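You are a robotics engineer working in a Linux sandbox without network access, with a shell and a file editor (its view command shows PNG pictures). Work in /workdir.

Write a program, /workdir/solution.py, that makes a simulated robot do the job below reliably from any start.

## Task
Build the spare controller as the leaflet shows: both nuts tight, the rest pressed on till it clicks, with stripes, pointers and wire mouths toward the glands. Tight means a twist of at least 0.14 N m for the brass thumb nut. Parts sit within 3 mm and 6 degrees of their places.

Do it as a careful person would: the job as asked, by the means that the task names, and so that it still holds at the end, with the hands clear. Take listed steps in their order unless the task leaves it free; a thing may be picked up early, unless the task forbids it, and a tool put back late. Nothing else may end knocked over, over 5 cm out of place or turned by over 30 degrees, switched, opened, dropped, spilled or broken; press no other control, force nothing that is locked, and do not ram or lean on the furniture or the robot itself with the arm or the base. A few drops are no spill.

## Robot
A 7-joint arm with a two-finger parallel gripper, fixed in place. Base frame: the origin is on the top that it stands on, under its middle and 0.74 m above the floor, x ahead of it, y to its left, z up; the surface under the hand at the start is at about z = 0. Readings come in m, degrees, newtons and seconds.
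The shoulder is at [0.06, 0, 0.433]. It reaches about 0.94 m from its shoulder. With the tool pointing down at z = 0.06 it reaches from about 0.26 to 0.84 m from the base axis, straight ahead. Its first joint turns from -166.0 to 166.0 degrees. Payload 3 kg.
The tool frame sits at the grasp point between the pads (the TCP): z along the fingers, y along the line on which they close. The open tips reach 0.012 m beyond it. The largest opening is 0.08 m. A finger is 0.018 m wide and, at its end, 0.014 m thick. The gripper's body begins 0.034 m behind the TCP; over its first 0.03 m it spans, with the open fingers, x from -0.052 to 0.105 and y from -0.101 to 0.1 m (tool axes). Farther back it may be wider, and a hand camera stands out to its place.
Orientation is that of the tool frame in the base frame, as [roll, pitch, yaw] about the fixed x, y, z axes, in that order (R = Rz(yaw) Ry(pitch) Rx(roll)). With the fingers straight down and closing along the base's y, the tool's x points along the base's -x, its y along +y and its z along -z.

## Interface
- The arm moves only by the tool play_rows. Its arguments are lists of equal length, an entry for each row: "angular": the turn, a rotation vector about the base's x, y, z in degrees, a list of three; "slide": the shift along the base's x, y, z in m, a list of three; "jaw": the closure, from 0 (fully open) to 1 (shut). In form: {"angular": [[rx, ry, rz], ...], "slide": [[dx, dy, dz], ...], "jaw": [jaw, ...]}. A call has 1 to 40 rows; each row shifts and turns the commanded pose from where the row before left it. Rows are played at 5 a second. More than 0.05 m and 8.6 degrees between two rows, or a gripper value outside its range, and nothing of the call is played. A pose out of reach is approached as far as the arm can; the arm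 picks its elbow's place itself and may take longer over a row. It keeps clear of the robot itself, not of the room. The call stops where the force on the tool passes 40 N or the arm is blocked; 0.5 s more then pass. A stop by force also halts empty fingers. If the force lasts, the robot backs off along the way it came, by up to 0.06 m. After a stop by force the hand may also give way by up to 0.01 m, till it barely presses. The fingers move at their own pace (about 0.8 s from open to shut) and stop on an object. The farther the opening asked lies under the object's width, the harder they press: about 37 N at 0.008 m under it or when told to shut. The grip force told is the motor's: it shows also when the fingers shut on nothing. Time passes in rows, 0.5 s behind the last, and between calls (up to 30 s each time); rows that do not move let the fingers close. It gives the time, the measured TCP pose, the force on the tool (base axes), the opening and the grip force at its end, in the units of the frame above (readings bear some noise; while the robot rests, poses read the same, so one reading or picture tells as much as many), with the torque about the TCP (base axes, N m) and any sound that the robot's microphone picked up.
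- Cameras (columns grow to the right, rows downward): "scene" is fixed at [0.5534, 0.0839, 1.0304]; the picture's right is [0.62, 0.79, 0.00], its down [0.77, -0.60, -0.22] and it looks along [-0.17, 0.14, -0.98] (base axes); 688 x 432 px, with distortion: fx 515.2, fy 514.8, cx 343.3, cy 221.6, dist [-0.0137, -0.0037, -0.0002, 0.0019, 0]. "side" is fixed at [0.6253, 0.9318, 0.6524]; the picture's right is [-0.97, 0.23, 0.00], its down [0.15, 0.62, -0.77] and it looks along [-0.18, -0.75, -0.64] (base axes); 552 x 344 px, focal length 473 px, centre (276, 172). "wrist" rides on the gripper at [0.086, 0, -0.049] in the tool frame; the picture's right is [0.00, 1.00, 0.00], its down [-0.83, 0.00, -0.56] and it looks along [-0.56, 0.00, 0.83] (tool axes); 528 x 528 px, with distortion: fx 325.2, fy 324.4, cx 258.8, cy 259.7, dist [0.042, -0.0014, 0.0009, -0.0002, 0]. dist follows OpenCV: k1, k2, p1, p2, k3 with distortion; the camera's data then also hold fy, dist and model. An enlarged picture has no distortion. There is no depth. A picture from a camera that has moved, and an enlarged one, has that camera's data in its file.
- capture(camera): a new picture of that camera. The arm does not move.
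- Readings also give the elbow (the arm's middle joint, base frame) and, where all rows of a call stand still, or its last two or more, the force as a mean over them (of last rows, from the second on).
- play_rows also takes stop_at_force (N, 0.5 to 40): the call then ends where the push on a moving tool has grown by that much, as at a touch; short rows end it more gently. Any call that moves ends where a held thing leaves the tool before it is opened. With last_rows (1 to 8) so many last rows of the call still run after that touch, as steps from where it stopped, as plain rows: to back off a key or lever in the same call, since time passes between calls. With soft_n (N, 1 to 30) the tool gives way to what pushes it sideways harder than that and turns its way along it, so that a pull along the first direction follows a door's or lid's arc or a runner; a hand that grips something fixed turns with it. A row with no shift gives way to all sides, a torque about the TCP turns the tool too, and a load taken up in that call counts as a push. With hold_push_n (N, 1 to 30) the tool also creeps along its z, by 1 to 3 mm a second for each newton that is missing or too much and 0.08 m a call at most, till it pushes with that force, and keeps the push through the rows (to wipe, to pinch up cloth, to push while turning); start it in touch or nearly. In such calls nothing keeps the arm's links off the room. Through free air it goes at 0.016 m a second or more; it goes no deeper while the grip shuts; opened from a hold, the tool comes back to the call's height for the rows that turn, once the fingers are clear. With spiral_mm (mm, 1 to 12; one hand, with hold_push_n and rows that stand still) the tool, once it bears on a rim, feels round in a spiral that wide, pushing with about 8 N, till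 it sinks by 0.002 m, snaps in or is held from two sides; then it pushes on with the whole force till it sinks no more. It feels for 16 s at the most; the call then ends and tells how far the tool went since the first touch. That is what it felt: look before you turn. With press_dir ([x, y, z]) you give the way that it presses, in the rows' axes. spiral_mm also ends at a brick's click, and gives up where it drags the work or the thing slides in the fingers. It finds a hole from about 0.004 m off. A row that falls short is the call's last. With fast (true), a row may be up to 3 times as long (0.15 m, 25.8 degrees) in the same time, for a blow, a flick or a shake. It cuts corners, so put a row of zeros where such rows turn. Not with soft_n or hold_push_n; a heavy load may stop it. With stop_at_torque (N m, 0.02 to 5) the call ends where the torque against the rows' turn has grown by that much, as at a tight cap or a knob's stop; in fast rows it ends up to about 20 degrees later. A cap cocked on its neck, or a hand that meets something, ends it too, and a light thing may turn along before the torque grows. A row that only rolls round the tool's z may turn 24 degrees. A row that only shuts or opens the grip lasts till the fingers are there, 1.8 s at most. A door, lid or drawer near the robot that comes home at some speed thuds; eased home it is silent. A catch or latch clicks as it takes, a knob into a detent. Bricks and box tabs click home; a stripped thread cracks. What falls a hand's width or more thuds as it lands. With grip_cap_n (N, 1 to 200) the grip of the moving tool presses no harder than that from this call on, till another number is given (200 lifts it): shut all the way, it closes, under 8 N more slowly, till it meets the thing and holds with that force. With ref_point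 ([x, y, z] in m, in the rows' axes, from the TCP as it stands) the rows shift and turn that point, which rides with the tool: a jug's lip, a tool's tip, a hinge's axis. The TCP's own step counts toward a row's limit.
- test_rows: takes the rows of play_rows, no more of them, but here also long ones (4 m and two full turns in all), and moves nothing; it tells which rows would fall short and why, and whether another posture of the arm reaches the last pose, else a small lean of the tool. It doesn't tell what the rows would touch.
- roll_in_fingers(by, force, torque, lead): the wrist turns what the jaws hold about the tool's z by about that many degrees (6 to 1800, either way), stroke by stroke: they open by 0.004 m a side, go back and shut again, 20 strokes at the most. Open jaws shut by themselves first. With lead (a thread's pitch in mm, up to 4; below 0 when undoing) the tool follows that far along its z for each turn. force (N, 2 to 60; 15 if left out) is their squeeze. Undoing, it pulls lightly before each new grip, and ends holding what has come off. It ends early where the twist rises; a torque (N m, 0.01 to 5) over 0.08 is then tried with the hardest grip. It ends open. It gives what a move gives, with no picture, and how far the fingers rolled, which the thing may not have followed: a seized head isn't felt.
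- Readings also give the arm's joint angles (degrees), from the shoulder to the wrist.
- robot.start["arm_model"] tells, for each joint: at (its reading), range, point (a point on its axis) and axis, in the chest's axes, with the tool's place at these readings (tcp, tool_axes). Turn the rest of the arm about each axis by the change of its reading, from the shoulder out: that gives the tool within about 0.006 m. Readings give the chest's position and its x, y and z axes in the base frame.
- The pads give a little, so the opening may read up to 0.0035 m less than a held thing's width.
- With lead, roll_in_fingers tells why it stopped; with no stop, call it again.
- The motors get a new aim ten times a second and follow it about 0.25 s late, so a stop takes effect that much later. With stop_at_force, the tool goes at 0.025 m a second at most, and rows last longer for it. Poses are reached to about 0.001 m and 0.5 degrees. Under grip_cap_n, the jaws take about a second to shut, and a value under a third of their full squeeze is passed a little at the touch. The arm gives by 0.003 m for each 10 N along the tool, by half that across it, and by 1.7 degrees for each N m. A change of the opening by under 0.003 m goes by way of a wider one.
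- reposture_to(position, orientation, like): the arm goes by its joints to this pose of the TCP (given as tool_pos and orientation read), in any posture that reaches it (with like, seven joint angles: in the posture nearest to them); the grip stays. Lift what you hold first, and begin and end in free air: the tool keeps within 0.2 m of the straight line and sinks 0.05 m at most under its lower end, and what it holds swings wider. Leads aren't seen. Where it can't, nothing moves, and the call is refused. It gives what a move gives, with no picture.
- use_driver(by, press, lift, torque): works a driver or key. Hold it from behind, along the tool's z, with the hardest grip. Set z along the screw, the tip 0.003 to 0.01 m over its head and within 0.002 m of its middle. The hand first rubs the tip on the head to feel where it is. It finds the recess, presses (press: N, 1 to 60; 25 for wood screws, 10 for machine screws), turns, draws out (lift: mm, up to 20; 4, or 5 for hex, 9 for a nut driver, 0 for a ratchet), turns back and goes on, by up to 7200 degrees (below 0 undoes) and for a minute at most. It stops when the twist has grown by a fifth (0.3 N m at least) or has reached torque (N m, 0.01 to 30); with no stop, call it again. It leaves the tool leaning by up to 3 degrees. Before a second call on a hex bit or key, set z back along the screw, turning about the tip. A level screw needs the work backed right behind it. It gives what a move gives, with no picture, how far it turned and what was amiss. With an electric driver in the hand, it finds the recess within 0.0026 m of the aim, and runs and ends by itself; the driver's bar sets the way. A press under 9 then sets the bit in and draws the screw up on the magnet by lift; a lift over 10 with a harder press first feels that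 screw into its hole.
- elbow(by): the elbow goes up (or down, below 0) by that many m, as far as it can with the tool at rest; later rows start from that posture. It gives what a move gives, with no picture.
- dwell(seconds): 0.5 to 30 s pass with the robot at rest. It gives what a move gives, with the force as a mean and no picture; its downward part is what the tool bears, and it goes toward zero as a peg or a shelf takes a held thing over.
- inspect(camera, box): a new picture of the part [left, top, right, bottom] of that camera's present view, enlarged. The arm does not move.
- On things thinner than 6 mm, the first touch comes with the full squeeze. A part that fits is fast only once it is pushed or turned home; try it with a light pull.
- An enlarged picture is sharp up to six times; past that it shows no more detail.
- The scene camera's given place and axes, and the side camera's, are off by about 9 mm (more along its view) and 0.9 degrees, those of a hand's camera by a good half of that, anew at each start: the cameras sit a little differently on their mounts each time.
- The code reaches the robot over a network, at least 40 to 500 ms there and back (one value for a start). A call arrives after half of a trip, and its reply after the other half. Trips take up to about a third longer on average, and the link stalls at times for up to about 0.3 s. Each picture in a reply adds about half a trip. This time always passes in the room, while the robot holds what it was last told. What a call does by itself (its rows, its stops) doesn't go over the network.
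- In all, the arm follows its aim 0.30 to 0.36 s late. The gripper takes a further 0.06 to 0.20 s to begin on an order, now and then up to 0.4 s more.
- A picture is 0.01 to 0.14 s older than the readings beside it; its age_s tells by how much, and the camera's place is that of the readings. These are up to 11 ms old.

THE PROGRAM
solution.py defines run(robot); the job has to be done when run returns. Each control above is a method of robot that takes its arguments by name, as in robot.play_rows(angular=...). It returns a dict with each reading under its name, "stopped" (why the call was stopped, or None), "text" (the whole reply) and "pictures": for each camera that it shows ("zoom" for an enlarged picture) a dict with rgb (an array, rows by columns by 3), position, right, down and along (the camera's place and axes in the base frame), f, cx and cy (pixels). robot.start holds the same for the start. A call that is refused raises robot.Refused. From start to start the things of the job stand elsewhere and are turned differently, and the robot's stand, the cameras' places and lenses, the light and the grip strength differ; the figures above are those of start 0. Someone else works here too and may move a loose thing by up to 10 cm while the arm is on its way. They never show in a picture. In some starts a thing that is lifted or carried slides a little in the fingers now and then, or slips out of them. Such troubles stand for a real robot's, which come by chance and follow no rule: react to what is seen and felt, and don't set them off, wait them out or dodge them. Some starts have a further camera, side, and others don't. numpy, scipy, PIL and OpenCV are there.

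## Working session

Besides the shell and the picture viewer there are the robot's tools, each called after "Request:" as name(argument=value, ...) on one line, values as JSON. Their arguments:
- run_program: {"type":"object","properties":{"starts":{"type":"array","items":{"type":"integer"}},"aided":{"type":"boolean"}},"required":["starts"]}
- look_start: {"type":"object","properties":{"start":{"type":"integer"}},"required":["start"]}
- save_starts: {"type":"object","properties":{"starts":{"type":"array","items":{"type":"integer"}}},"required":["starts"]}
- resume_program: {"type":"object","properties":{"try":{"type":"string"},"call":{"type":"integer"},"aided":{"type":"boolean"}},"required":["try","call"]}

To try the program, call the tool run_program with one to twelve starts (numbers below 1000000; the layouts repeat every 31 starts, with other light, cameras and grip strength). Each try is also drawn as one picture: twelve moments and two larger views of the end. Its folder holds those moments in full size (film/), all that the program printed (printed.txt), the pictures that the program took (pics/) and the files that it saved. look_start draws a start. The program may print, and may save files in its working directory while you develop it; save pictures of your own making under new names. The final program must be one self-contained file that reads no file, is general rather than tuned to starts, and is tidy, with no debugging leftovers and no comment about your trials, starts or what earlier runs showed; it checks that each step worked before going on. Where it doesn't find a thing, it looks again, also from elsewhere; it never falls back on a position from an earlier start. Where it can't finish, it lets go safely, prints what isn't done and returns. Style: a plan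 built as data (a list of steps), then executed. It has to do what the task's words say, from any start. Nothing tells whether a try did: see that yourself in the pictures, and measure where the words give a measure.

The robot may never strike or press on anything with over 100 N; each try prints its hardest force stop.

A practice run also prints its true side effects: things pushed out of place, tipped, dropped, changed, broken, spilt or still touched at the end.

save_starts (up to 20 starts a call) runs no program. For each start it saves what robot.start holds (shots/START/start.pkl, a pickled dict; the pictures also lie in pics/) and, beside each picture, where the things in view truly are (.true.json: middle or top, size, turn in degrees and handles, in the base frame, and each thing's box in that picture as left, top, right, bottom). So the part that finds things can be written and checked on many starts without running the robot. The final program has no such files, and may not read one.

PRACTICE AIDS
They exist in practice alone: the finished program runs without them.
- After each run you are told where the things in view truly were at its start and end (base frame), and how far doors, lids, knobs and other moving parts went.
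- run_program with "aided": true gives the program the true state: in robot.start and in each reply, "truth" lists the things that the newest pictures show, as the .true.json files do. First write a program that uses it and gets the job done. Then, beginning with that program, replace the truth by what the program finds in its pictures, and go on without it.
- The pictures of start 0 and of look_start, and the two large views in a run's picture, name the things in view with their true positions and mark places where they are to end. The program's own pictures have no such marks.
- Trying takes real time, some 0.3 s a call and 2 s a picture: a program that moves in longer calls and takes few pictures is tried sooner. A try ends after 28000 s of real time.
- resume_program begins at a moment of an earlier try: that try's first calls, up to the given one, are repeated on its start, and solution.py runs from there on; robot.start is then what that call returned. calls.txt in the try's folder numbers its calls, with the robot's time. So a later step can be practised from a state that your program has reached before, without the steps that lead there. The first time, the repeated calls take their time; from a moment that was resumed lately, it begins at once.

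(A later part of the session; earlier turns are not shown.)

```bash
cd /workdir; cat src/06_arm.py src/07_colour.py
```

```text
# ---------------------------------------------------------------- moving

class Trouble(Exception):
    """A step went otherwise than planned."""


class Arm:
    """The robot's controls, in mm and poses. Its load is the Hold on what it carries, if anything."""

    TUCKED = np.array([0, -17, 0, 152, 0, 45, 0])  # a posture high over the middle of the table
    TUCKS = np.array([0, 1, 1, 1, 1, 1, 0])
    STILL = np.zeros((1, 6))

    def __init__(self, robot):
        self.robot, self.kinematics, self.load, self.sounds = robot, Kinematics(robot.start), None, ""
        self.note(robot.start)
        self.aim, self.jaw, self.lens = self.pose, 0.0, robot.start["pictures"]["wrist"]
        self.mount = inverse(self.pose) @ camera_pose(self.lens)

    def note(self, reply):
        self.reply, self.pose = reply, pose_of(reply)
        self.joints = np.asarray(reply["joint angles"], float)
        self.opening = 1000 * reply["gripper_width"]
        self.sounds += " ".join(line for line in reply["text"].splitlines() if line.startswith("heard"))
        if self.load and self.opening < self.load.width - 4.5:
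            raise Trouble(f"the {self.load.kind.name} is no longer in the fingers")
        return reply

    def play(self, twists, **options):
        """Play rows; tell whether they ran to their end."""
        twists = np.asarray(twists, float)
        for rows in np.array_split(twists, np.ceil(len(twists) / 40)):
            reply = self.robot.play_rows(angular=rows[:, 3:].tolist(), slide=(rows[:, :3] / 1000).tolist(),
                                         jaw=[self.jaw] * len(rows), **options)
            self.aim = pose_of(reply) if reply["stopped"] else functools.reduce(nudged, rows, self.aim)
            if self.note(reply)["stopped"]:
                return False
        return True

    def glide(self, *goals, step=45.0, bend=8.0, rest=0, **options):
        """Move straight through the goals, by that many mm and degrees a row at most, then rest some rows."""
        twists = []
        for start, goal in zip((self.aim, *goals), goals):
            distance, turned = gap(start, goal)
            count = int(np.ceil(max(distance / step, turned / bend, 1)))
            twists += [twist_between(start, goal) / count] * count
        return self.play(np.r_[twists, self.STILL.repeat(rest, 0)], **options)

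    def rise(self, by, **options):
        return self.glide(shift(0, 0, by) @ self.aim, **options)

    def settle(self, goal):
        """Make up for what the hand falls beside a goal nearby; later moves keep that allowance."""
        for _ in range(2):
            error = twist_between(self.pose, goal)
            if np.linalg.norm(error[:2]) < 0.8 and abs(error[2]) < 1.5 and np.linalg.norm(error[3:]) < 0.7:
                break
            if not self.glide(nudged(self.aim, 0.6 * error), step=10, bend=3, rest=1):
                raise Trouble("the hand can't get to its place")
        self.aim = nudged(self.pose, twist_between(self.pose, goal) * min(1, 1.5 / (gap(self.pose, goal)[0] + 1e-6)))

    def feel(self, goal, force, step):
        """Move to a goal or until something is touched; tell how far above the goal the hand ends."""
        self.glide(goal, step=step, bend=2, rest=1, stop_at_force=force)
        return self.pose[2, 3] - goal[2, 3]

    def grip(self, opening, force=200):
        self.jaw = float(np.clip(1 - opening / 80, 0, 1))
        self.play(self.STILL, grip_cap_n=force)

    def points(self):
        """Points all over the hand and its load."""
        load = [apply(self.load.pose, self.load.kind.shape.edges.points[::6])] if self.load else []
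        return np.concatenate([hand_points(self.opening), *load])

    def in_view(self):
        """The fingers and the load, placed in the tool's frame."""
        fingers = [(FINGER, turn(Z * side) @ shift(0, self.opening / 2, 0)) for side in (0, 180)]
        return fingers + ([(self.load.kind.shape, self.load.pose)] if self.load else [])

    def sweep(self, corners):
        """The tool's poses, about a row apart, along a path through these postures."""
        legs = [np.linspace(a, b, 2 + int(np.abs(b - a).max() / 1.5))[1:] for a, b in zip(corners, corners[1:])]
        poses = self.kinematics.forward(np.concatenate([[corners[0]], *legs]))[0]
        turns = Rotation.from_matrix(poses[1:, :3, :3] @ poses[:-1, :3, :3].transpose(0, 2, 1)).magnitude()
        rows = np.maximum(np.linalg.norm(np.diff(poses[:, :3, 3], axis=0), axis=1) / 30, np.degrees(turns) / 5.5)
        return poses[np.r_[False, np.diff(np.floor(np.r_[0, np.cumsum(rows)])) > 0]]

    def route(self, goal, joints, terrain):
        """The clearest way to a goal, from the direct one to the one with the arm tucked up at both ends."""
        points, routes = self.points(), []
        for out, back in sorted(itertools.product((0, 0.08, 0.2, 0.45, 0.7, 1), repeat=2), key=sum):
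            over = [end + share * self.TUCKS * (self.TUCKED - end) for end, share in ((self.joints, out), (joints, back))]
            poses = np.r_[self.sweep([self.joints, *over, joints]), [goal]]
            risk = terrain.sunk(poses, points, 10).sum()
            routes.append((risk + out + back, poses))
            if not risk:
                break
        return min(routes, key=lambda route: route[0])[1]

    def raise_elbow(self):
        try:
            self.note(self.robot.elbow(by=0.3))
        except self.robot.Refused:
            pass

    def travel(self, goal, terrain):
        """Go through free air to a goal."""
        joints = self.kinematics.solve([goal])[0][0]
        for _ in range(3):
            arrived = self.glide(*self.route(goal, joints, terrain), rest=2)
            if not arrived and "force" in self.reply["stopped"]:
                raise Trouble("the hand met something on its way")
            if not arrived or np.abs(self.joints - joints).max() > 30:
                self.raise_elbow()
            if arrived:
                return
        raise Trouble("the arm can't get there")


# ---------------------------------------------------------------- colours and the search for poses

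# How each paint looks beside the table's wood, in logarithms of (red / green, green / blue, lightness):
# the two ends of its range, its spread in hue and in lightness, and its share of a picture.
PAINTS = {
    "wood": ((0.025, 0.045, 0.1), (-0.03, -0.06, -0.3), 0.022, 0.2, 0.6),
    "paper": ((-0.03, -0.04, 0.1), (-0.06, -0.08, 0.1), 0.02, 0.3, 0.06),
    "pale": ((-0.14, -0.12, 0.2), (-0.125, -0.125, -0.2), 0.02, 0.2, 0.12),
    "grey": ((-0.09, -0.18, 0.1), (-0.085, -0.16, -0.15), 0.02, 0.2, 0.04),
    "black": ((-0.09, -0.15, -0.9), (-0.08, -0.15, -0.45), 0.03, 0.15, 0.01),
    "white": ((-0.085, -0.14, 0.4), (-0.085, -0.14, 0.8), 0.03, 0.2, 0.005),
    "steel": ((-0.09, -0.14, 0.4), (-0.02, -0.04, -0.05), 0.04, 0.25, 0.005),
    "blue": ((-0.45, -0.42, -0.1), (-0.19, -0.26, -0.1), 0.04, 0.4, 0.03),
    "green": ((-0.62, 0.19, 0.0), (-0.28, 0.0, 0.0), 0.04, 0.45, 0.005),
    "yellow": ((0.02, 1.0, 0.2), (-0.03, 0.4, 0.2), 0.05, 0.45, 0.003),
    "brass": ((0.14, 0.5, 0.0), (0.1, 0.22, 0.0), 0.04, 0.45, 0.003),
    "orange": ((0.43, 0.53, 0.0), (0.27, 0.1, 0.0), 0.04, 0.45, 0.003),
}
CHANNEL = {paint: channel for channel, paint in enumerate([*PAINTS, "not wood", "any", "shown"])}
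TONE_LOW, TONE_STEP, TONE_COUNTS = np.array([-0.9, -0.7, -1.6]), np.array([0.01, 0.0125, 0.1]), (160, 180, 30)
ODDS = 50  # log odds are kept as whole numbers, that many to the unit


def tones(rgb):
    red, green, blue = np.moveaxis(np.log(rgb + np.float32(4)), -1, 0)
    return np.stack([red - green, green - blue, (red + green + blue) / 3], -1)


def wood_hue(views):
    """The commonest warm hue in these views."""
    hues = np.concatenate([tones(view.blurred(2))[view.usable > 0][::7, :2] for view in views])
    warm = hues[hues.sum(1) > np.percentile(hues.sum(1), 55)]
    hue = np.median(warm, 0)
    for _ in range(5):
        hue = hues[np.linalg.norm(hues - hue, axis=1) < 0.05].mean(0)
    return hue


@functools.cache
def odds_table():
    """For each step of tone, the log odds of each channel."""
    table = np.zeros((*TONE_COUNTS, len(CHANNEL)), np.int8)
    for sheet, red in zip(table, range(TONE_COUNTS[0])):
        tone, densities = np.dstack([np.full(TONE_COUNTS[1:], red), *np.indices(TONE_COUNTS[1:])]) * TONE_STEP + TONE_LOW, []
        for one, other, hue_spread, light_spread, _ in PAINTS.values():
            spread = np.array([hue_spread, hue_spread, light_spread])
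            off, span = (tone - one) / spread, np.subtract(other, one) / spread
            off -= np.clip(off @ span / (span @ span), 0, 1)[..., None] * span
            volume = 15.7 * spread.prod() * (1 + np.linalg.norm(span) / 2.5)
            densities.append((1 + (off ** 2).sum(2) / 12) ** -7.5 / volume)
        overall = np.dstack(densities) @ [paint[-1] for paint in PAINTS.values()] + 0.02
        odds = np.minimum(np.log(np.dstack(densities) / overall[..., None] + 0.1), 2.3)
        sheet[:] = np.round(ODDS * np.dstack([odds, np.minimum(-0.7 - odds[..., 0], 1.2), 0 * overall, overall > 0]))
    return table


def judge_paints(view, wood, scale):
    """Give each pixel the log odds of each paint; scale is the pixels for each mm of what is looked at."""
    image = view.blurred(0.7)
    tone = tones(image)
    coarse = cv2.resize(40 * tone[..., 2], None, fx=0.25 / scale, fy=0.25 / scale, interpolation=cv2.INTER_AREA)
    around = cv2.medianBlur(np.pad(coarse.astype(np.uint8), 8, "reflect"), 17)[8:-8, 8:-8].astype(np.float32)
    tone[..., 2] -= cv2.resize(around, tuple(view.size)) / 40
    steps = np.clip((tone - np.r_[wood, 0] - TONE_LOW) / TONE_STEP + 0.5, 0, np.subtract(TONE_COUNTS, 1)).astype(int)
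    odds = odds_table()[steps[..., 0], steps[..., 1], steps[..., 2]]
    glare = (image > 247).any(2)
    odds[glare, :len(PAINTS)] = np.maximum(odds[glare, :len(PAINTS)], 0)
    odds[glare, CHANNEL["black"]], odds[glare, CHANNEL["not wood"]] = -ODDS, 0
    odds[view.usable == 0] = 0
    view.paint_odds, view.range = odds, view.focus / scale


def paint_scores(skin, poses, views, others=()):
    """How well the views' colours bear out a shape at each pose, for each of its samples.

    What the others (placed shapes) hide from a view doesn't count."""
    poses = np.asarray(poses)
    scores = np.zeros((len(poses), len(skin.points)), np.float32)
    points = np.float32(np.c_[skin.points, np.ones(len(skin.points))].T)
    for view in views:
        eyes = np.einsum("nji,nj->ni", poses[:, :3, :3], view.eye - poses[:, :3, 3])
        facing = np.maximum(0, np.float32(unit(eyes - skin.points.mean(0))) @ skin.normals.T)
        for (shape, place), n in itertools.product(others, range(len(poses))):
            back, front = inverse(place), np.flatnonzero(facing[n])
            lifted = apply(back @ poses[n], skin.points[front] + 0.2 * skin.normals[front])
            facing[n, front] *= ~shape.hides(lifted, apply(back, view.eye))
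        cameras = np.float32(view.lens @ (inverse(view.pose) @ poses)[:, :3]).transpose(1, 0, 2)
        across, down, depth = (cameras.reshape(-1, 4) @ points).reshape(3, len(poses), -1)
        near = 1 / np.maximum(depth, 1)
        columns, rows = (np.clip(one * near + 0.5, 0, int(most) - 1).astype(np.int32) for one, most in zip((across, down), view.size))
        odds = view.paint_odds.take((rows * int(view.size[0]) + columns) * len(CHANNEL) + skin.channels)
        scores += facing * np.minimum(np.float32(view.range) * near, 1.3) ** 2 * odds
    return scores * (skin.area / ODDS / max(1, len(views)))


@functools.cache
def painted_skin(shape, count):
    """About that many samples on a shape's faces, each with its paint's channel."""
    area = len(shape.skin(3.0).points) * 9.0 / count
    skin = shape.skin(float(np.sqrt(area)))
    return SimpleNamespace(points=skin.points.astype(np.float32), normals=skin.normals.astype(np.float32),
                           channels=np.int32([CHANNEL[paint] for paint in skin.paints]), area=area)


def likeness(shape, pose, views, others=()):
    """For each paint of a placed shape, its mean log odds over what the views show of it."""
    skin, others = painted_skin(shape, 3000), [(shape, pose), *others]
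    plain = SimpleNamespace(**{**vars(skin), "channels": np.full_like(skin.channels, CHANNEL["shown"])})
    scores, shown = (np.bincount(skin.channels, paint_scores(one, [pose], views, others)[0], len(CHANNEL)) for one in (skin, plain))
    return dict(zip(CHANNEL, scores / (shown + 10)))


def jiggled(poses, middle, twists):
    """Each pose shifted, and turned about the shape's middle, by its twist."""
    moved = poses.copy()
    moved[:, :3, :3] = Rotation.from_rotvec(twists[:, 3:], degrees=True).as_matrix() @ poses[:, :3, :3]
    moved[:, :3, 3] += twists[:, :3] + (poses[:, :3, :3] - moved[:, :3, :3]) @ middle
    return moved


def climb(shape, poses, views, spread, keep, count=400, rounds=10, tries=12):
    """Move the best of these poses to where the colours bear them out most; best first."""
    skin, chance = painted_skin(shape, count), np.random.default_rng(0)
    scores = paint_scores(skin, poses, views).sum(1)
    for kept, size in zip(np.geomspace(*keep, rounds).round().astype(int), np.geomspace(1, 0.2, rounds)):
        best = np.argsort(-scores)[:kept]
        poses, scores = poses[best], scores[best]
        twists = chance.normal(size=(len(poses), tries, 6)) * spread * size
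        twists[:, 0] = 0
        moved = jiggled(poses.repeat(tries, 0), shape.middle, twists.reshape(-1, 6))
        results = paint_scores(skin, moved, views).sum(1).reshape(-1, tries)
        poses, scores = moved[results.argmax(1) + tries * np.arange(len(poses))], results.max(1)
    best = np.argsort(-scores)
    return poses[best], scores[best]


def peaks(views, paint, middle, reach, levels, width, least):
    """Places within reach of the middle where the views agree on a patch of that paint; best first."""
    step = width / 4
    corner, cells = np.asarray(middle[:2]) - reach, int(2 * reach / step) + 1
    sums = np.zeros((len(levels), cells, cells, 2), np.float32)
    for view in views:
        box = (2 * round(0.35 * width * view.focus / view.range) + 1,) * 2
        odds = cv2.blur(cv2.blur(np.maximum(view.paint_odds[..., CHANNEL[paint]] / np.float32(ODDS), -1), box), box)
        image = np.dstack([odds * view.usable, view.usable]).astype(np.float32)
        for total, level in zip(sums, levels):
            grid = view.lens @ view.pose[:3, :3].T @ np.c_[X * step, Y * step, np.r_[corner, level] - view.eye]
            total += cv2.warpPerspective(image, grid, (cells, cells), flags=cv2.INTER_LINEAR | cv2.WARP_INVERSE_MAP)
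    strengths = (sums[..., 0] - 0.5) / (sums[..., 1] + 0.5)
    strength = cv2.GaussianBlur(strengths.max(0), (0, 0), 0.7)
    rows, columns = np.nonzero((strength == cv2.dilate(strength, np.ones((7, 7)))) & (strength > least))
    found = [(strength[r, c], np.r_[corner + (c * step, r * step), levels[strengths[:, r, c].argmax()]])
             for r, c in zip(rows, columns)]
    return sorted(found, key=lambda peak: -peak[0])


@functools.cache
def with_surround(kind):
    """A flat thing's shape on a patch of bare table."""
    shape = kind.shape
    patches = [oblong(*shape.middle[:2], *(shape.high - shape.low)[:2] + wider) for wider in (24, 0)]
    return Shape(shape.solids + [mark(patches[0], 0.1, "wood"), mark(patches[1], 0.12, "any")])


LEVEL = np.array([1, 1, 0, 0, 0, 1])  # the ways in which a thing can move on the table


def find_flat(kind, views, places):
    """The best pose, flat on the table near one of these places, and its edges' support."""
    shape, middle, guesses, fits = with_surround(kind), kind.centre * (1, 1, 0), [], []
    for place in places:
        showing = sorted((view for view in views if view.shows(place)), key=lambda view: -view.scale(place))[:6]
        poses = np.array([flat(*place[:2], yaw) @ shift(-middle) for yaw in range(0, 360, 15)])
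        poses, scores = climb(shape, poses, showing, 14 * LEVEL, (12, 1), 700)
        guesses.append((scores[0], poses[0], showing))
    for _, guess, showing in sorted(guesses, key=lambda guess: -guess[0]):
        if len(fits) < 4 and all(gap(guess, pose)[0] > 30 for pose, _ in fits):
            ways = []
            for pose in (guess, guess @ shift(middle) @ turn(Z * 180) @ shift(-middle)):
                pose = climb(shape, pose[None], showing, 5 * LEVEL, (1, 1), 2500, 8, 20)[0][0]
                pose, support = fit_edges(kind.shape, pose, showing, (5, 3, 2, 1.5), 5 * LEVEL + 1e-3)
                paints = likeness(kind.shape, pose, showing)
                ways.append((sum(paints.values()) + 10 * support.mean(), pose, support.mean() * (paints[kind.paint] > 0)))
            fits.append(max(ways, key=lambda way: way[0])[1:])
    return max(fits, key=lambda fit: fit[1], default=(None, 0.0))


def find_leaflet(views, case):
    """The pose of the leaflet that stands behind the case."""
    around = [mark(oblong(0, 20, 480, 100), 0.1, "wood"), mark(oblong(0, 40, 422, 80), 0.12, "any")]
    poses = np.array([case @ flat(x, y, yaw) for x in range(-100, 161, 40) for y in range(110, 221, 15) for yaw in (-8, 0, 8)])
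    pose = climb(Shape(LEAFLET.shape.solids + around), poses, views, np.array([8, 8, 0, 0, 0, 2]), (12, 2), 2500)[0][0]
    fits = [fit_edges(LEAFLET.shape, pose @ shift(x, 0, 0), views, (10, 6, 3), 10 * LEVEL + 1e-3) for x in (-28, -14, 0, 14, 28)]
    return max(fits, key=lambda fit: fit[1].mean())[0]


def calibrate(pose, views, nominal):
    """The case's pose and the camera's mount that make these views of the case agree."""
    corners, spread = CASE_BLOCK.corners, np.array([5, 5, 5, 0, 0, 1])
    seen = [apply(climb(CASE_BLOCK, pose[None], [view], spread, (1, 1), 5000, 16, 24)[0][0], corners) for view in views]
    wanted = [(view.project(points), view.shows(points) / view.scale(pose[:3, 3])) for view, points in zip(views, seen)]

    def misses(twists):
        for view in views:
            view.pose = view.tool @ nudged(nominal, twists[6:])
        points = apply(nudged(pose, twists[:6] * LEVEL), corners)
        errors = [(view.project(points) - pixels) * weights[:, None] for view, (pixels, weights) in zip(views, wanted)]
        return np.r_[np.ravel(errors), twists / np.r_[[20] * 6, 2, 2, 2, 0.2, 0.2, 0.2]]

    twists = least_squares(misses, np.zeros(12), loss="soft_l1").x
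    misses(twists)
    pose, mount = nudged(pose, twists[:6] * LEVEL), nudged(nominal, twists[6:])
    return fit_mount(CASE.shape, pose, views, mount, nominal, (2.2, 1.8, 1.4, 1, 0.7), 10 * LEVEL + 1e-3)


CUBE_TURNS = np.array([turn(rotvec) for rotvec in Rotation.create_group("O").as_rotvec(degrees=True)])
ROUND_TURNS = np.array([turn(X * flip) @ turn(Z * spin) for flip in (0, 180) for spin in range(0, 360, 5)])
FACE_TURNS = np.array([turn(Z * yaw) @ cube for yaw in range(0, 90, 15) for cube in CUBE_TURNS])
ANY_TURNS = np.array([turn(rotvec) for rotvec in Rotation.random(500, 0).as_rotvec(degrees=True)])


def unlikeness(kind, a, b):
    """The least angle between two poses of a part, allowing for its symmetry."""
    if not kind.alike:
        return angle(a[:3, 2], b[:3, 2])
    return min(gap(a @ turn(Z * spin), b)[1] for spin in range(0, 360, kind.alike))


def distinct(kind, poses, count, apart=25):
    chosen = []
    for pose in poses:
        if len(chosen) < count and all(unlikeness(kind, pose, other) > apart for other in chosen):
            chosen.append(pose)
    return chosen


def guess_part(kind, views, place, ground):
    """Poses near a place that the colours bear out, resting on the ground or any way up, and the best score."""
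    shape, spread = kind.shape, np.array([2.5, 2.5, 2.5, 14, 14, 14])
    resting = shift(place) @ FACE_TURNS @ shift(-kind.centre)
    resting[:, 2, 3] += ground - carried(resting, shape.corners)[..., 2].min(1)
    resting, scores = climb(shape, resting, views, spread * LEVEL, (70, 12), 300, 9, 8)
    free = np.r_[resting, shift(place) @ ANY_TURNS @ shift(-kind.centre)]
    free, more = climb(shape, free, views, spread, (80, 6), 300, 14, 10)
    return distinct(kind, resting, 3), distinct(kind, free, 2), max(scores[0], more[0])


def settled(kind, pose):
    """The pose set exactly on a face or flank if it nearly lies so, and the ways it may then still move."""
    up = pose[2, :3]
    rests = [Z, -Z, unit(up * (1, 1, 0))] if kind.is_round else [*np.eye(3), *-np.eye(3)]
    rest = max(rests, key=lambda rest: rest @ up)
    if angle(rest, up) > 7:
        return None, None
    by = unit(np.cross(pose[:3, :3] @ rest, Z)) * angle(rest, up)
    rolls = kind.is_round and rest[2] == 0
    return jiggled(pose[None], kind.centre, np.r_[0, 0, 0, by][None])[0], (1, 1, 1, 10 if rolls else 1e-3, 1e-3, 10)


def judge_part(kind, views, pose, others, ground):
    """A part's pose refined on its edges, with how well it fits."""
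    shape = kind.shape
    fits = [(*fit_edges(shape, pose, views, (2, 1.3, 0.9), (2, 2, 2, 10, 10, 10), others=others), 1.0)]
    rest, spread = settled(kind, fits[0][0])
    if rest is not None and abs(apply(rest, shape.corners)[:, 2].min() - ground) < 2.5:
        axes = turn(Z * heading(rest[:3, 2]))[:3, :3]
        fits.append((*fit_edges(shape, rest, views, (1.3, 0.9), spread, axes, others), 1.3))
    pose, support, trust = max(fits, key=lambda fit: fit[1].mean() * fit[2])
    trust *= 0.6 if apply(pose, shape.corners)[:, 2].min() < ground - 3 else 1
    colour = paint_scores(painted_skin(shape, 5000), [pose], views, [(shape, pose), *others]).sum()
    worth = colour * np.sqrt(max(0.0, (support - 0.12).sum()) * shape.spacing / len(views) * trust)
    return SimpleNamespace(kind=kind, pose=pose, support=support.mean(), colour=colour, worth=worth)


def find_part(kinds, views, place, others, ground):
    """The best fits of parts of these kinds near a place; best first."""
    guesses, fits = {kind: guess_part(kind, views, place, ground) for kind in kinds}, []
    for kind, (resting, free, score) in guesses.items():
        if score > max(0, 0.8 * max(guess[2] for guess in guesses.values())):
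            first = [judge_part(kind, views, pose, others, ground) for pose in distinct(kind, resting + free, 5, 8)]
            best = max(first, key=lambda fit: fit.worth).pose
            turned = best @ shift(kind.centre) @ (ROUND_TURNS if kind.is_round else CUBE_TURNS) @ shift(-kind.centre)
            jitter = np.array([0.3, 0.3, 0.3, 1, 1, 1]) * (1 if kind.is_round else 3)
            turned = climb(kind.shape, turned, views, jitter, (24, 12), 2500, 3, 6)[0]
            fits += first + [judge_part(kind, views, pose, others, ground)
                             for pose in distinct(kind, [best, *turned], 4, 12)[1:]]
    for best in sorted(fits, key=lambda fit: -fit.worth)[:1]:
        longer = [(kind, (kind.size[0] - best.kind.size[0]) / 2) for kind in kinds if kind.size[1:] == best.kind.size[1:]]
        fits += [judge_part(kind, views, best.pose @ shift(side * by, 0, 0), others, ground)
                 for kind, by in longer if by for side in (-1, 1)]
    return sorted(fits, key=lambda fit: -fit.worth)


def find_stripe(pose, view):
    """A capacitor's pose spun to where a view shows the stripe on its top, if it shows it plainly."""
    spins = np.arange(0, 360, 2)
    rings = np.array([np.c_[circle(0, 0, diameter, len(spins)), np.full(len(spins), 33.9)] for diameter in (19.4, 20.2, 21)])
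    light = np.log(sample(view.blurred(0.7), view.project(apply(pose, rings))).mean(2).min(0) + 4)
    light = np.clip(light - np.median(light), 0, 0.4)
    window = (np.abs(spins - 180) < 26) - 0.5 * (np.abs(spins - 180) < 52)
    contrasts = np.array([np.roll(window, k - len(spins) // 2) @ light for k in range(len(spins))]) / 13
    return pose @ turn(Z * (spins[contrasts.argmax()] + 90)), contrasts.max()


def fit_hold(kind, guesses, view, fingers):
    """A held thing's pose in the tool's frame, found from these guesses, and its edges' support."""
    shape, fits = kind.shape, []
    moved = climb(shape, guesses.repeat(4, 0), [view], np.array([4, 0, 4, 0, 8, 0]), (24, 6), 2500)[0]
    for guess in [*distinct(kind, moved, 3, 10), *guesses]:
        axes = np.c_[np.cross(Y, guess[:3, 2]), Y, guess[:3, 2]]
        spread = (3, 0.2, 3, 0.3, 6, 2 if kind.is_round and kind.alike else 0.3)
        fits.append(fit_edges(shape, guess, [view], (2.5, 1.6, 1.0, 0.6), spread, axes, fingers))
    pose, support = max(fits, key=lambda fit: (fit[1] - 0.15).sum())
    return pose, support.mean()
```

```bash
cd /workdir; cat src/08_scene.py
```

```text
# ---------------------------------------------------------------- what is where

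class Thing:
    def __init__(self, kind, pose):
        self.kind, self.pose = kind, pose
        self.loose = kind in PARTS or kind in FLAT_THINGS

    @property
    def centre(self):
        return apply(self.pose, self.kind.centre)

    @property
    def placed(self):
        return self.kind.shape, self.pose


class Bench:
    """What wide views tell of the table: where it is, where it is bare, and how high unknown things may be."""

    STEP = 5

    def __init__(self, views, things):
        rows, columns = np.indices(np.array(Terrain.CELLS) // self.STEP)
        self.places = np.dstack([columns + 0.5, rows + 0.5, 0 * rows]) * self.STEP + np.r_[Terrain.CORNER, 0]
        verdicts = [self.verdict(view, things) for view in views]
        wooden, unknown = self.votes(views, verdicts, self.places)
        self.bare = (wooden >= 2) & (wooden > 2 * unknown)
        standing = self.opened(unknown > wooden, 3)
        self.top = cv2.blur(np.float32(wooden > unknown) - 1.5 * np.float32(standing), (51, 51)) > 0.02
        heights = 140 * np.float32(self.opened(standing, 6))  # shiny things mirror the wood and seem too low
        for level in range(10, 281, 10):
            heights[standing] = np.maximum(heights[standing], level)
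            wooden, unknown = self.votes(views, verdicts, self.places[standing] + Z * level)
            standing[standing] = unknown > wooden
        self.heights = cv2.resize(heights, Terrain.CELLS[::-1], interpolation=cv2.INTER_NEAREST)

    @staticmethod
    def opened(mask, size):
        return cv2.morphologyEx(np.uint8(mask), cv2.MORPH_OPEN, np.ones((size, size), np.uint8)) > 0

    @staticmethod
    def verdict(view, things):
        """For each pixel: 1 where it shows wood, -1 where it shows something unknown, else 0."""
        wooden = cv2.medianBlur(np.uint8(view.paint_odds[..., CHANNEL["wood"]] > -0.7 * ODDS), 5) > 0
        known = np.any([view.covered(thing.kind.shape.solids, thing.pose, 3) for thing in things], 0)
        return np.where(known, 0, np.where(wooden, 1, -1)) * view.usable

    @staticmethod
    def votes(views, verdicts, points):
        said = np.array([view.read(verdict, points) for view, verdict in zip(views, verdicts)])
        return (said > 0).sum(0), (said < 0).sum(0)

    def holds(self, point):
        column, row = ((point[:2] - Terrain.CORNER) // self.STEP).astype(int)
        return self.top[np.clip(row, 0, len(self.top) - 1), np.clip(column, 0, self.top.shape[1] - 1)]

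    def forget(self, point, radius):
        """What stands at that point has become known."""
        cv2.circle(self.heights, (point[:2] - Terrain.CORNER).astype(int).tolist(), int(radius), 0.0, -1)


class Scene:
    """The things on the table, as the hand's camera finds them."""

    LOOKS = np.array([pointing_down(side, tilt) for side in range(0, 360, 30) for tilt in (-20, 0, 20)]).repeat(4, 0)
    SIGHTS = np.tile([(0, -0.45), (0, 0.05), (0.45, -0.3), (-0.45, -0.3)], (36, 1))  # past the fingers
    LEVELS = np.arange(4, 50, 3)

    def __init__(self, arm):
        self.arm, self.mount, self.chance = arm, arm.mount, np.random.default_rng(0)
        self.things, self.wide = [Thing(PLATE, np.eye(4))], []
        self.wood = self.bench = self.case = None

    def of(self, *kinds):
        return [thing for thing in self.things if thing.kind in kinds]

    def loose(self, *kinds):
        return [thing for thing in self.of(*kinds) if thing.loose]

    def add(self, kind, pose):
        thing = Thing(kind, pose)
        self.things.append(thing)
        return thing

    def around(self, point, reach=70, but=None):
        """The placed shapes that may hide something near a point."""
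        return [thing.placed for thing in self.things if thing is not but
                and thing.kind.shape.distance(apply(inverse(thing.pose), [point]), reach)[0] < reach]

    def terrain(self, *without, ground=0.0):
        return Terrain([(thing.kind.bulk, thing.pose) for thing in self.things if thing not in without], ground)

    def airspace(self, floor):
        """The terrain with the unknown things in it, and nowhere lower than the floor."""
        return self.terrain(ground=np.maximum(self.bench.heights, floor) if self.bench else 275)

    def go(self, goal, floor=45):
        """Lift the hand clear of what is under it and take it to the goal."""
        arm = self.arm
        buried = self.terrain(ground=floor).depth(apply(arm.pose, arm.points()), 10)
        if buried > 2:
            arm.rise(min(buried + 3, 140), step=15)
        arm.travel(goal, self.airspace(floor))

    def picture(self, target=None, field=None, past_hand=True):
        """A view from where the hand is: all that it shows, or that many mm around the target."""
        arm, lens = self.arm, self.arm.lens
        if field is None:
            reply = arm.robot.capture(camera="wrist")
        else:
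            seen, size = apply(inverse(arm.pose @ self.mount), target), np.array(lens["rgb"].shape[1::-1])
            half = min(lens["f"] * field / 2 / seen[2], size.min() / 2 - 1)
            middle = np.clip((lens["cx"], lens["cy"]) + lens["f"] * seen[:2] / seen[2], half, size - 1 - half)
            reply = arm.robot.inspect(camera="wrist", box=np.r_[middle - half, middle + half].astype(int).tolist())
        picture = next(iter(reply["pictures"].values()))
        view = View(picture, camera_pose(picture) @ inverse(arm.mount), self.mount)
        for shape, pose in arm.in_view() if past_hand else ():
            view.usable[view.covered(shape.solids, view.tool @ pose, view.focus / 25)] = 0
        if target is not None:
            judge_paints(view, self.wood, view.scale(target))
        return view

    def look(self, target, count, distance, field=None, slant=35, spin=0):
        """Views of a place from that many sides; with spin, the hand is also turned between them."""
        arm, tools = self.arm, self.LOOKS.copy()
        room = max(0.78 - field / 2 / distance, 0) if field else 0.2
        sights = unit(np.c_[np.clip(self.SIGHTS, -room, room), np.ones(len(tools))])
        rays = np.einsum("nij,nj->ni", (tools @ self.mount)[:, :3, :3], sights)
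        tools[:, :3, 3] = target - rays * distance - tools[:, :3, :3] @ self.mount[:3, 3]
        joints, costs = arm.kinematics.solve(tools)
        costs += self.airspace(130).sunk(tools, arm.points(), 10)
        near = [part for part in self.of(*PARTS) if np.linalg.norm(part.centre - target) < 12]
        line = target - rays[:, None] * np.arange(8, distance, 3)[:, None]
        costs += np.minimum(self.terrain(*near).depth(line, 0), 15) / 3
        costs += np.abs(np.degrees(np.arccos(-rays[:, 2])) - slant) / 10 + 0.5 * self.chance.random(len(tools))
        views = []
        while len(views) < count and costs.min() < 40:
            best = (costs + np.minimum(np.abs(joints - arm.joints).max(1) / 30, 6)).argmin()
            apart = np.degrees(np.arccos(np.clip(rays @ rays[best], -1, 1)))
            costs += np.maximum(0, 1.65 * slant - apart) / 6 + spin * np.maximum(0, tools[:, :3, 0] @ tools[best, :3, 0])
            costs[best] = np.inf
            self.go(tools[best], 130)
            views.append(self.picture(target, field))
        return views

    def survey(self):
        """Wide views from high up, all round the arm's reach."""
        views, along = [], unit(np.array([110 + 60 * self.chance.random(), 0, -480]))
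        bearings = np.linspace(-87.5, 87.5, 8) + self.chance.uniform(-6, 6)
        for bearing in bearings[::1 if heading(self.arm.pose[:3, 3]) < 0 else -1]:
            right, camera = unit(np.cross(-Y * np.sign(bearing), along)), shift(400, 0, 480)
            camera[:3, :3] = np.c_[right, np.cross(along, right), along]
            self.go(turn(Z * bearing) @ camera @ inverse(self.mount))
            views.append(self.picture())
        self.wood = wood_hue(views) if self.wood is None else self.wood
        for view in views:
            judge_paints(view, self.wood, view.focus / 480)
        return views

    def survey_site(self):
        """Wide views of the table around the case."""
        targets = apply(self.case.pose, [(x, -60, 0) for x in (-300, -60, 180, 420)])
        targets = sorted(targets, key=lambda target: np.linalg.norm(target - self.arm.pose[:3, 3]))
        return [view for target in targets for view in self.look(target, 2, 450, slant=20)]

    def claim(self, views, things):
        """Keep what known things cover from being taken for something new."""
        for view, thing in itertools.product(views, things):
            solids, grown = thing.kind.shape.solids, view.focus / view.range
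            if thing.kind in (LEAFLET, PLATE):
                view.paint_odds[view.covered(solids, thing.pose)] = 0
            for paint in ("black", "green", "yellow", "brass", "orange", "grey"):
                own = [solid for solid in solids if solid.paint == paint or (solid.paint, paint) == ("any", "black")]
                if own:
                    odds = view.paint_odds[..., CHANNEL[paint]]
                    np.minimum(odds, -ODDS // 5, out=odds, where=view.covered(own, thing.pose, grown))

    def find_case(self):
        """Find the case and the leaflet, and from the case learn how the camera sits on the hand."""
        for _ in range(3):
            self.things, self.bench, self.wide = self.of(PLATE), None, self.survey()
            places = [place for _, place in peaks(self.wide, "pale", (300, 0), 700, [10], 80, 0.5)]
            pose, support = find_flat(CASE, self.wide, places[:12])
            if support < 0.05:
                continue
            self.case, leaflet = self.add(CASE, pose), self.add(LEAFLET, find_leaflet(self.wide, pose))
            self.wide += self.survey_site()
            self.bench = Bench(self.wide, self.things)
            close = self.look(self.case.centre, 4, 300, 300, spin=3)
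            showing = [view for view in self.wide if view.shows(pose[:3, 3])]
            pose, mount, support = calibrate(pose, close + showing[:4], self.arm.mount)
            if support > 0.12 and likeness(CASE.shape, pose, close)["black"] > 0:
                self.case.pose, self.mount, self.wide = pose, mount, self.wide + close
                for view in self.wide:
                    view.pose = view.tool @ mount
                leaflet.pose = find_leaflet(self.wide, pose)
                return
        raise Trouble("the case wasn't found")

    def find_lying(self, kind, views):
        """Add a flat thing that these views show on the table, if they do."""
        found = peaks(views, kind.paint, self.case.centre, 750, [4], FLAT_THINGS[kind], -0.3)
        pose, support = find_flat(kind, views, [place for _, place in found if self.bench.holds(place)][:8])
        if support > 0.16 and all(gap(pose, thing.pose)[0] > 40 for thing in self.of(*FLAT_THINGS)):
            self.claim(views, [self.add(kind, pose)])

    def study_flat(self, thing):
        """Look closely at a flat thing on the table and correct its pose."""
        pose, support = find_flat(thing.kind, self.look(thing.centre, 3, 270, 250), [thing.centre])
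        if support < 0.16:
            self.things.remove(thing)
            raise Trouble(f"the {thing.kind.name} isn't where it was", thing.centre)
        thing.pose = pose

    def study(self, place, paint):
        """Look closely at a place and add the loose part of that paint that lies there, if there is one."""
        views = self.look(place, 3, 250, 130)
        self.claim(views, self.things)
        found = peaks(views, paint, place, 36, self.LEVELS, 12, 0.3) if len(views) > 1 else []
        if not found:
            return None
        place = max(found, key=lambda peak: peak[0] - np.linalg.norm(peak[1][:2] - place[:2]) / 30)[1]
        ground = self.terrain().under(place + np.c_[circle(0, 0, 18, 12), np.zeros(12)], 0).min()
        others = self.around(place)
        fits = find_part([kind for kind in PARTS if kind.paint == paint], views, place, others, ground * (ground > 1))
        if not fits or fits[0].support < 0.2 or likeness(fits[0].kind.shape, fits[0].pose, views, others)[paint] < 0.5:
            return None
        part = Thing(fits[0].kind, fits[0].pose)
        if any(thing.kind.shape.distance(apply(inverse(thing.pose), [part.centre]))[0] < 2
               for thing in self.things if thing not in self.loose(*PARTS)):
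            return None
        twins = [thing for thing in self.loose(*PARTS) if np.linalg.norm(thing.centre - part.centre) < 8]
        self.things = [thing for thing in self.things if thing not in twins] + [part]
        self.bench.forget(part.centre, part.kind.shape.radius + 12)
        self.claim(self.wide, [part])
        return part

    def lacking(self):
        """The kinds of which fewer are known than there are."""
        known = [thing.kind for thing in self.things] + [self.arm.load and self.arm.load.kind]
        return [kind for kind in (*FLAT_THINGS, *PARTS) if known.count(kind) < PARTS.get(kind, 1)]

    def pursue(self, kind):
        """Study the likeliest places in the wide views until all parts of a kind are known."""
        misses = []
        while kind in self.lacking() and len(misses) < 4:
            found = peaks(self.wide, kind.paint, self.case.centre, 750, self.LEVELS[::3], 12, 0.1)
            found.sort(key=lambda peak: max(0, np.linalg.norm(peak[1] - self.case.centre) - 350) / 200 - peak[0])
            places = [place for _, place in found if self.bench.holds(place) and 150 < np.hypot(*place[:2]) < 960
                      and all(np.linalg.norm(place[:2] - missed[:2]) > 20 for missed in misses)]
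            if not places:
                break
            known = len(self.things)
            if not self.study(places[0], kind.paint) or len(self.things) == known:
                misses.append(places[0])

    def gather(self):
        """Add the things that are lacking, as far as the wide views show them."""
        self.claim(self.wide, self.things)
        for kind in self.lacking():
            if kind in FLAT_THINGS:
                self.find_lying(kind, self.wide)
        for kind in self.lacking():
            if kind in PARTS:
                self.pursue(kind)

    def renew(self, views):
        """Take new wide views: forget the loose things that they show to be gone, and find what is lacking."""
        for thing in self.loose(*PARTS, *FLAT_THINGS):
            showing = [view for view in views if view.shows(thing.centre)]
            paints = likeness(thing.kind.shape, thing.pose, showing, self.around(thing.centre, but=thing))
            if len(showing) > 1 and paints[thing.kind.paint] < 0.2:
                self.things.remove(thing)
        self.wide = views
        self.gather()

    def search(self, place):
        """Look again round a place, and then over the whole table as long as something is lacking."""
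        self.renew(self.look(place * (1, 1, 0), 4, 400, slant=25))
        if self.lacking():
            self.renew(self.survey() + self.survey_site())

    def take_stock(self):
        """Find the case, the board, the holders and the parts."""
        self.find_case()
        self.gather()
        if self.lacking():
            self.renew(self.survey() + self.survey_site())
        self.bench = Bench(self.wide, self.things)

    def confirm(self, thing):
        """Whether a view from where the hand is shows a thing as known; its pose follows by a few mm."""
        shape, others = thing.kind.shape, self.around(thing.centre, but=thing)
        view = self.picture(thing.centre, 2 * shape.radius + 25)
        pose, support = fit_edges(shape, thing.pose, [view], (2.5, 1.5, 1), np.array([1, 1, 1e-3, 1e-3, 1e-3, 2]), others=others)
        if support.mean() < 0.15 or likeness(shape, pose, [view], others)[thing.kind.paint] < 0.4:
            return False
        thing.pose = pose
        return True

    def measure_hold(self):
        """The load's pose in the fingers, as a view of it shows."""
        hold = self.arm.load
        kind, shape, fingers = hold.kind, hold.kind.shape, self.arm.in_view()[:2]
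        view = self.picture(apply(self.arm.pose @ hold.pose, shape.middle), 2 * shape.radius + 20, past_hand=False)
        view.pose = self.mount
        return fit_hold(kind, hold.pose, view, fingers)
```

```bash
cd /workdir; cat src/09_grasps.py
```

```text
# ---------------------------------------------------------------- holds and the choice of grasps

HOVER = 60  # how far above its goal the hand begins to come down
PAD = np.float32([(x, 0, z) for x in np.linspace(-9, 9, 13) for z in np.linspace(-5.3, TIP, 13)])
PAD_DEPTHS = np.min([9 - np.abs(PAD[:, 0]), TIP - PAD[:, 2], PAD[:, 2] + 5.3], 0)


def above(tool, by=HOVER):
    return shift(0, 0, by) @ tool


class Hold:
    """How a thing sits in the fingers: its pose in the tool's frame, or a batch of such poses.

    lean is its turn about the closing line from upright, with its foot away from the camera;
    bite is how far the pads reach over it, and pivot the middle of where they touch."""

    def __init__(self, kind, pose):
        self.kind, self.pose = kind, pose
        middle, size = kind.handle
        self.width = np.where(np.abs(pose[..., 1, 0]) > 0.7, size[0], size[1])[()]
        self.lean = np.degrees(np.arctan2(pose[..., 0, 2], -pose[..., 2, 2]))
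        pad = carried(shift(-middle) @ inverse(pose), PAD)
        touching = (np.abs(pad) <= ((1.5, 1.5, size[2] / 2) if kind.is_round else size / 2)).all(-1)
        shares = touching / np.maximum(touching.sum(-1, keepdims=True, dtype=np.float32), 1)
        self.bite, self.pivot = (touching * PAD_DEPTHS).max(-1), shares @ PAD
        spread = np.sqrt(np.maximum(0, shares @ (PAD ** 2).sum(1) - (self.pivot ** 2).sum(-1)))
        aside = np.linalg.norm((shares[..., None] * pad[..., :2]).sum(-2), axis=-1)
        self.weakness = 0.4 * np.maximum(0, 7 - self.bite) + 0.4 * np.maximum(0, 4.5 - spread) + aside / 3
        self.swivels = (self.lean > 25) & (self.lean < 108) & (len(kind.pins) > 0)

    def swivelled(self, by):
        """The hold once the thing has turned by that much about the pivot."""
        turns = np.broadcast_to(np.eye(4), (*np.shape(by), 4, 4)).copy()
        turns[..., :3, :3] = Rotation.from_rotvec(np.multiply.outer(by, Y), degrees=True).as_matrix()
        turns[..., :3, 3] = self.pivot - (turns[..., :3, :3] @ self.pivot[..., None])[..., 0]
        return Hold(self.kind, turns @ self.pose)


def sunk(terrain, tools, openings, margin):
    """How far the hand, that far open, is too low at each pose to keep that margin from everything."""
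    depths = terrain.sunk(tools, PALM_POINTS, 7)
    for side in (-1, 1):
        fingers = tools.copy()
        fingers[:, :3, 3] += side * tools[:, :3, 1] * np.reshape(openings, (-1, 1)) / 2
        depths = np.maximum(depths, terrain.sunk(fingers, FINGER_POINTS * (1, side, 1), margin))
    return depths


def ways_round(kind, seats):
    """All poses in which a thing of that kind can take these seats."""
    return np.array([seat @ turn(Z * spin) for seat in seats for spin in range(0, 360, kind.alike or 90)]).reshape(-1, 4, 4)


class Planner:
    """Chooses grasps and what follows them by costs; an infinite cost means that it can't be done."""

    GAPS = ((6, 2, 0), (4, 1, 1), (2.3, 0, 3))  # from each pad to the thing, the margin from others, the cost
    REACHES = np.array([shift(aside, 0, down) @ turn(Y * tilt) @ shift(0, 0, -3.5) for tilt in (-30, -15, 0, 15, 30, 45)
                        for aside in range(-15, 16, 3) for down in range(-18, 7, 3)])
    WALL_SPOTS = [flat(*spot) for spot in ((72, -WALL, -90), (-73, -WALL, -90), (-60, WALL, 90), (0, WALL, 90), (60, WALL, 90),
                                           *((96 * side, y, 90 - 90 * side) for side in (-1, 1) for y in (-40, 0, 40)))]
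    TILTS = np.arange(-30, 46, 3)
    SWIVEL, HOLDER, TABLE = 2, 5, 12  # the costs of these detours

    def __init__(self, scene):
        self.scene = scene

    def strain(self, tools, costs):
        """The costs with the arm's strain at these poses and above them, and their nearness to unknown things."""
        costs, possible = costs.copy(), np.flatnonzero(costs < np.inf)
        if len(possible):
            coarse = np.round(tools[possible, :3] * (30, 30, 30, 0.1)).reshape(-1, 12)
            _, first, group = np.unique(coarse, axis=0, return_index=True, return_inverse=True)
            some = tools[possible[first]]
            (low, one), (high, other) = map(self.scene.arm.kinematics.solve, (some, above(some)))
            strains = np.where(np.abs(low - high).max(1) < 60, one + other, np.inf) / 2
            strains += np.minimum(sunk(Terrain([], self.scene.bench.heights), some, 30, 2), 40) / 4
            costs[possible] += strains[group.ravel()]
        return costs

    def grasps(self, thing):
        """Tool poses from which the fingers can close on a thing, with the gap beside each pad and the costs."""
        kind, middle, tools = thing.kind, apply(thing.pose, thing.kind.handle[0]), [np.zeros((0, 4, 4))]
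        for azimuth in range(0, 360, 10 if kind.is_round else 90):
            closing = (thing.pose @ turn(Z * azimuth))[:3, 0]
            if abs(closing[2]) < 0.45:
                frame, ahead = shift(middle), unit(np.cross(Z, closing))
                frame[:3, :3] = np.c_[ahead, closing, np.cross(ahead, closing)]
                hold = Hold(kind, inverse(frame @ self.REACHES) @ thing.pose)
                tools.append(frame @ self.REACHES[(hold.bite > 2) & (hold.weakness < hold.weakness.min() + 2.5)])
        tools = np.concatenate(tools)
        terrain, found = self.scene.terrain(*[thing] * (kind in PARTS)), []
        widths = Hold(kind, inverse(tools) @ thing.pose).width
        closed, up = sunk(terrain, tools, widths + 2.5, 0), unit(Z - tools[:, :3, 1] * tools[:, 2, 1:2])
        left = np.ones(len(tools), bool)
        for spare, margin, cost in self.GAPS:
            raised = tools[left]
            lifts = np.maximum(closed[left], sunk(terrain, raised, widths[left] + 2 * spare, margin))
            raised[:, :3, 3] += up[left] * (lifts / up[left, 2])[:, None]
            found.append((raised, np.full(len(raised), spare), np.full(len(raised), cost)))
            left[left] = lifts > closed[left] + 0.5
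        tools, spares, costs = map(np.concatenate, zip(*found))
        hold = Hold(kind, inverse(tools) @ thing.pose)
        costs = costs + hold.weakness + np.degrees(np.arccos(np.clip(-tools[:, 2, 2], -1, 1))) / 20
        costs = self.strain(tools, np.where(hold.bite > 2, costs, np.inf))
        order = np.argsort(costs)[:np.isfinite(costs).sum()]
        keep = order[np.sort(np.unique(np.round(tools[order, :3] * (20, 20, 20, 0.6)), axis=0, return_index=True)[1])[:1200]]
        return tools[keep], spares[keep], costs[keep]

    def seatings(self, hold, seats, terrain):
        """The cost of bringing a held thing to each of these poses, for each hold of a batch."""
        tools = (seats @ inverse(hold.pose).reshape(-1, 1, 4, 4)).reshape(-1, 4, 4)
        lean, width, weakness = (np.repeat(one, len(seats)) for one in (hold.lean, hold.width, hold.weakness))
        costs, upright = np.full(len(tools), np.inf), np.abs(lean) < 33
        lack = sunk(terrain, tools[upright], width[upright] + 4, 1)
        tight = np.minimum(sunk(terrain, tools[upright], width[upright] + 6, 3), 4) / 4
        costs[upright] = np.where(lack < 3.5, lack + tight, np.inf)
        return self.strain(tools, costs + np.abs(lean) / 10 + weakness).reshape(np.size(hold.lean), len(seats))

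    def sockets(self, kind):
        """The poses in which a part can be parked in its holder."""
        holder, places = HOLDERS.get(kind, (None, ()))
        sockets = [thing.pose @ shift(x, 0, 14) for thing in self.scene.of(holder) for x in places]
        free = [socket for socket in sockets
                if all(np.linalg.norm(part.centre - apply(socket, kind.centre)) > 24 for part in self.scene.of(*PARTS))]
        return np.array([socket @ turn(Z * spin) for socket in free for spin in (0, 180)]).reshape(-1, 4, 4)

    def restings(self, hold):
        """The cost of setting a held thing down on the table with the hand at each tilt."""
        leans = np.subtract.outer(hold.lean, self.TILTS)[..., None] - np.array([0, 90, -90, 180, -180])
        faces = (np.inf, 0, 0, 8, 8) if hold.kind in HOLDERS else (0, 3, 3, 8, 8)
        return (np.abs(leans) / 5 + faces).min(-1) + np.abs(self.TILTS) / 30

    def choices(self, hold, seats, *without):
        """For each hold of a batch: the costs of each seat, of each socket in a holder, and of the table."""
        detour = 1 if len(seats) else 0
        return (self.seatings(hold, seats, self.scene.terrain(*without, ground=POST + SOCKET)),
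                self.seatings(hold, self.sockets(hold.kind), self.scene.terrain(*without)) + detour * self.HOLDER,
                self.restings(hold).reshape(-1, len(self.TILTS)) + detour * self.TABLE)

    def grasp_for(self, thing, seats, whim=0.0):
        """The best grasp for taking a thing to one of the seats, or just away; whim lets chance have a say."""
        tools, spares, costs = self.grasps(thing)
        if not len(tools):
            return SimpleNamespace(thing=thing, cost=np.inf)
        hold = Hold(thing.kind, inverse(tools) @ thing.pose)
        direct, swivelled = np.hstack(self.choices(hold, seats, thing)).min(1), np.full(len(tools), np.inf)
        if len(seats) and hold.swivels.any():
            some = Hold(thing.kind, hold.pose[hold.swivels])
            swivelled[hold.swivels] = np.hstack(self.choices(some.swivelled(some.lean), seats, thing)[:2]).min(1) + self.SWIVEL
        costs += np.minimum(direct, swivelled) + whim * self.scene.chance.random(len(tools))
        best = costs.argmin()
        return SimpleNamespace(thing=thing, cost=costs[best], hold=Hold(thing.kind, hold.pose[best]), spare=spares[best],
                               swivel=swivelled[best] < direct[best])

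    def swivel_path(self, hold):
        """Tool poses that turn a loosely held part upright with its pins against the case's wall, or None."""
        steep = np.clip(hold.lean - 50, 0, 45)
        turned = np.linspace(0, hold.lean, 19)
        tools = np.array([pointing_down(0, tilt) for tilt in np.minimum(steep, hold.lean - turned)])
        poses = hold.swivelled(turned).pose
        tools[:, :3, 3] = -carried(tools @ poses, hold.kind.pins).min(1) * (1, 0, 1)
        tools[:, 2, 3] += RIM - 6.5 + 3 * np.minimum(1, turned / (hold.lean - steep))
        tools, poses = np.r_[[shift(5, 0, 0) @ tools[0]], tools, [shift(3, 0, 0) @ tools[-1]]], poses[np.r_[0, :19, 18]]
        paths = self.scene.case.pose @ np.array(self.WALL_SPOTS)[:, None] @ tools
        terrain, others, costs = self.scene.terrain(), self.scene.terrain(self.scene.case), []
        for path in paths:
            depth = max(sunk(terrain, path, hold.width, 1).max(), others.sunk(path @ poses, hold.kind.shape.corners, 5).max())
            costs.append(depth if depth < 3 else np.inf)
        costs = self.strain(paths[:, ::10].reshape(-1, 4, 4), np.repeat(costs, 3)).reshape(-1, 3).mean(1)
        joints = self.scene.arm.kinematics.solve(paths[:, ::10].reshape(-1, 4, 4))[0].reshape(-1, 3, 7)
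        costs += np.where(np.ptp(joints, axis=1).max(1) < 90, np.abs(joints[:, 0] - self.scene.arm.joints).max(1) / 200, np.inf)
        return paths[costs.argmin()] if costs.min() < np.inf else None

    def resting_place(self, hold):
        """The tool's pose for setting a held thing down on a clear piece of the table."""
        scene, bench, costs = self.scene, self.scene.bench, self.restings(hold)
        terrain = scene.terrain()
        free = bench.bare & bench.top & (terrain.under(bench.places, 0) < 1)
        room = bench.STEP * cv2.distanceTransform(np.uint8(free), cv2.DIST_L2, 5) - hold.kind.shape.radius
        merits = np.minimum(room, 70) - np.abs(np.hypot(*bench.places[..., :2].transpose(2, 0, 1)) - 520) / 8
        merits -= np.linalg.norm(bench.places - scene.case.centre, axis=2) / 15 + 8 * scene.chance.random(room.shape)
        spots = bench.places.reshape(-1, 3)[np.argsort(-np.where(room > 10, merits, -1e9), axis=None)[:200:25]]
        tilts = np.argsort(costs)[:8]
        ways = np.array([pointing_down(side, self.TILTS[tilt]) for tilt in tilts for side in range(0, 360, 30)])
        points = carried(ways @ hold.pose, hold.kind.shape.corners)
        ways[:, :3, 3] = -np.c_[points[..., :2].mean(1), points[..., 2].min(1)]
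        tools = np.concatenate([shift(spot) @ ways for spot in spots])
        lack = sunk(terrain, tools, hold.width + 10, 2)
        tools[:, 2, 3] += lack
        return tools[self.strain(tools, lack + np.tile(costs[tilts].repeat(12), len(spots))).argmin()]
```

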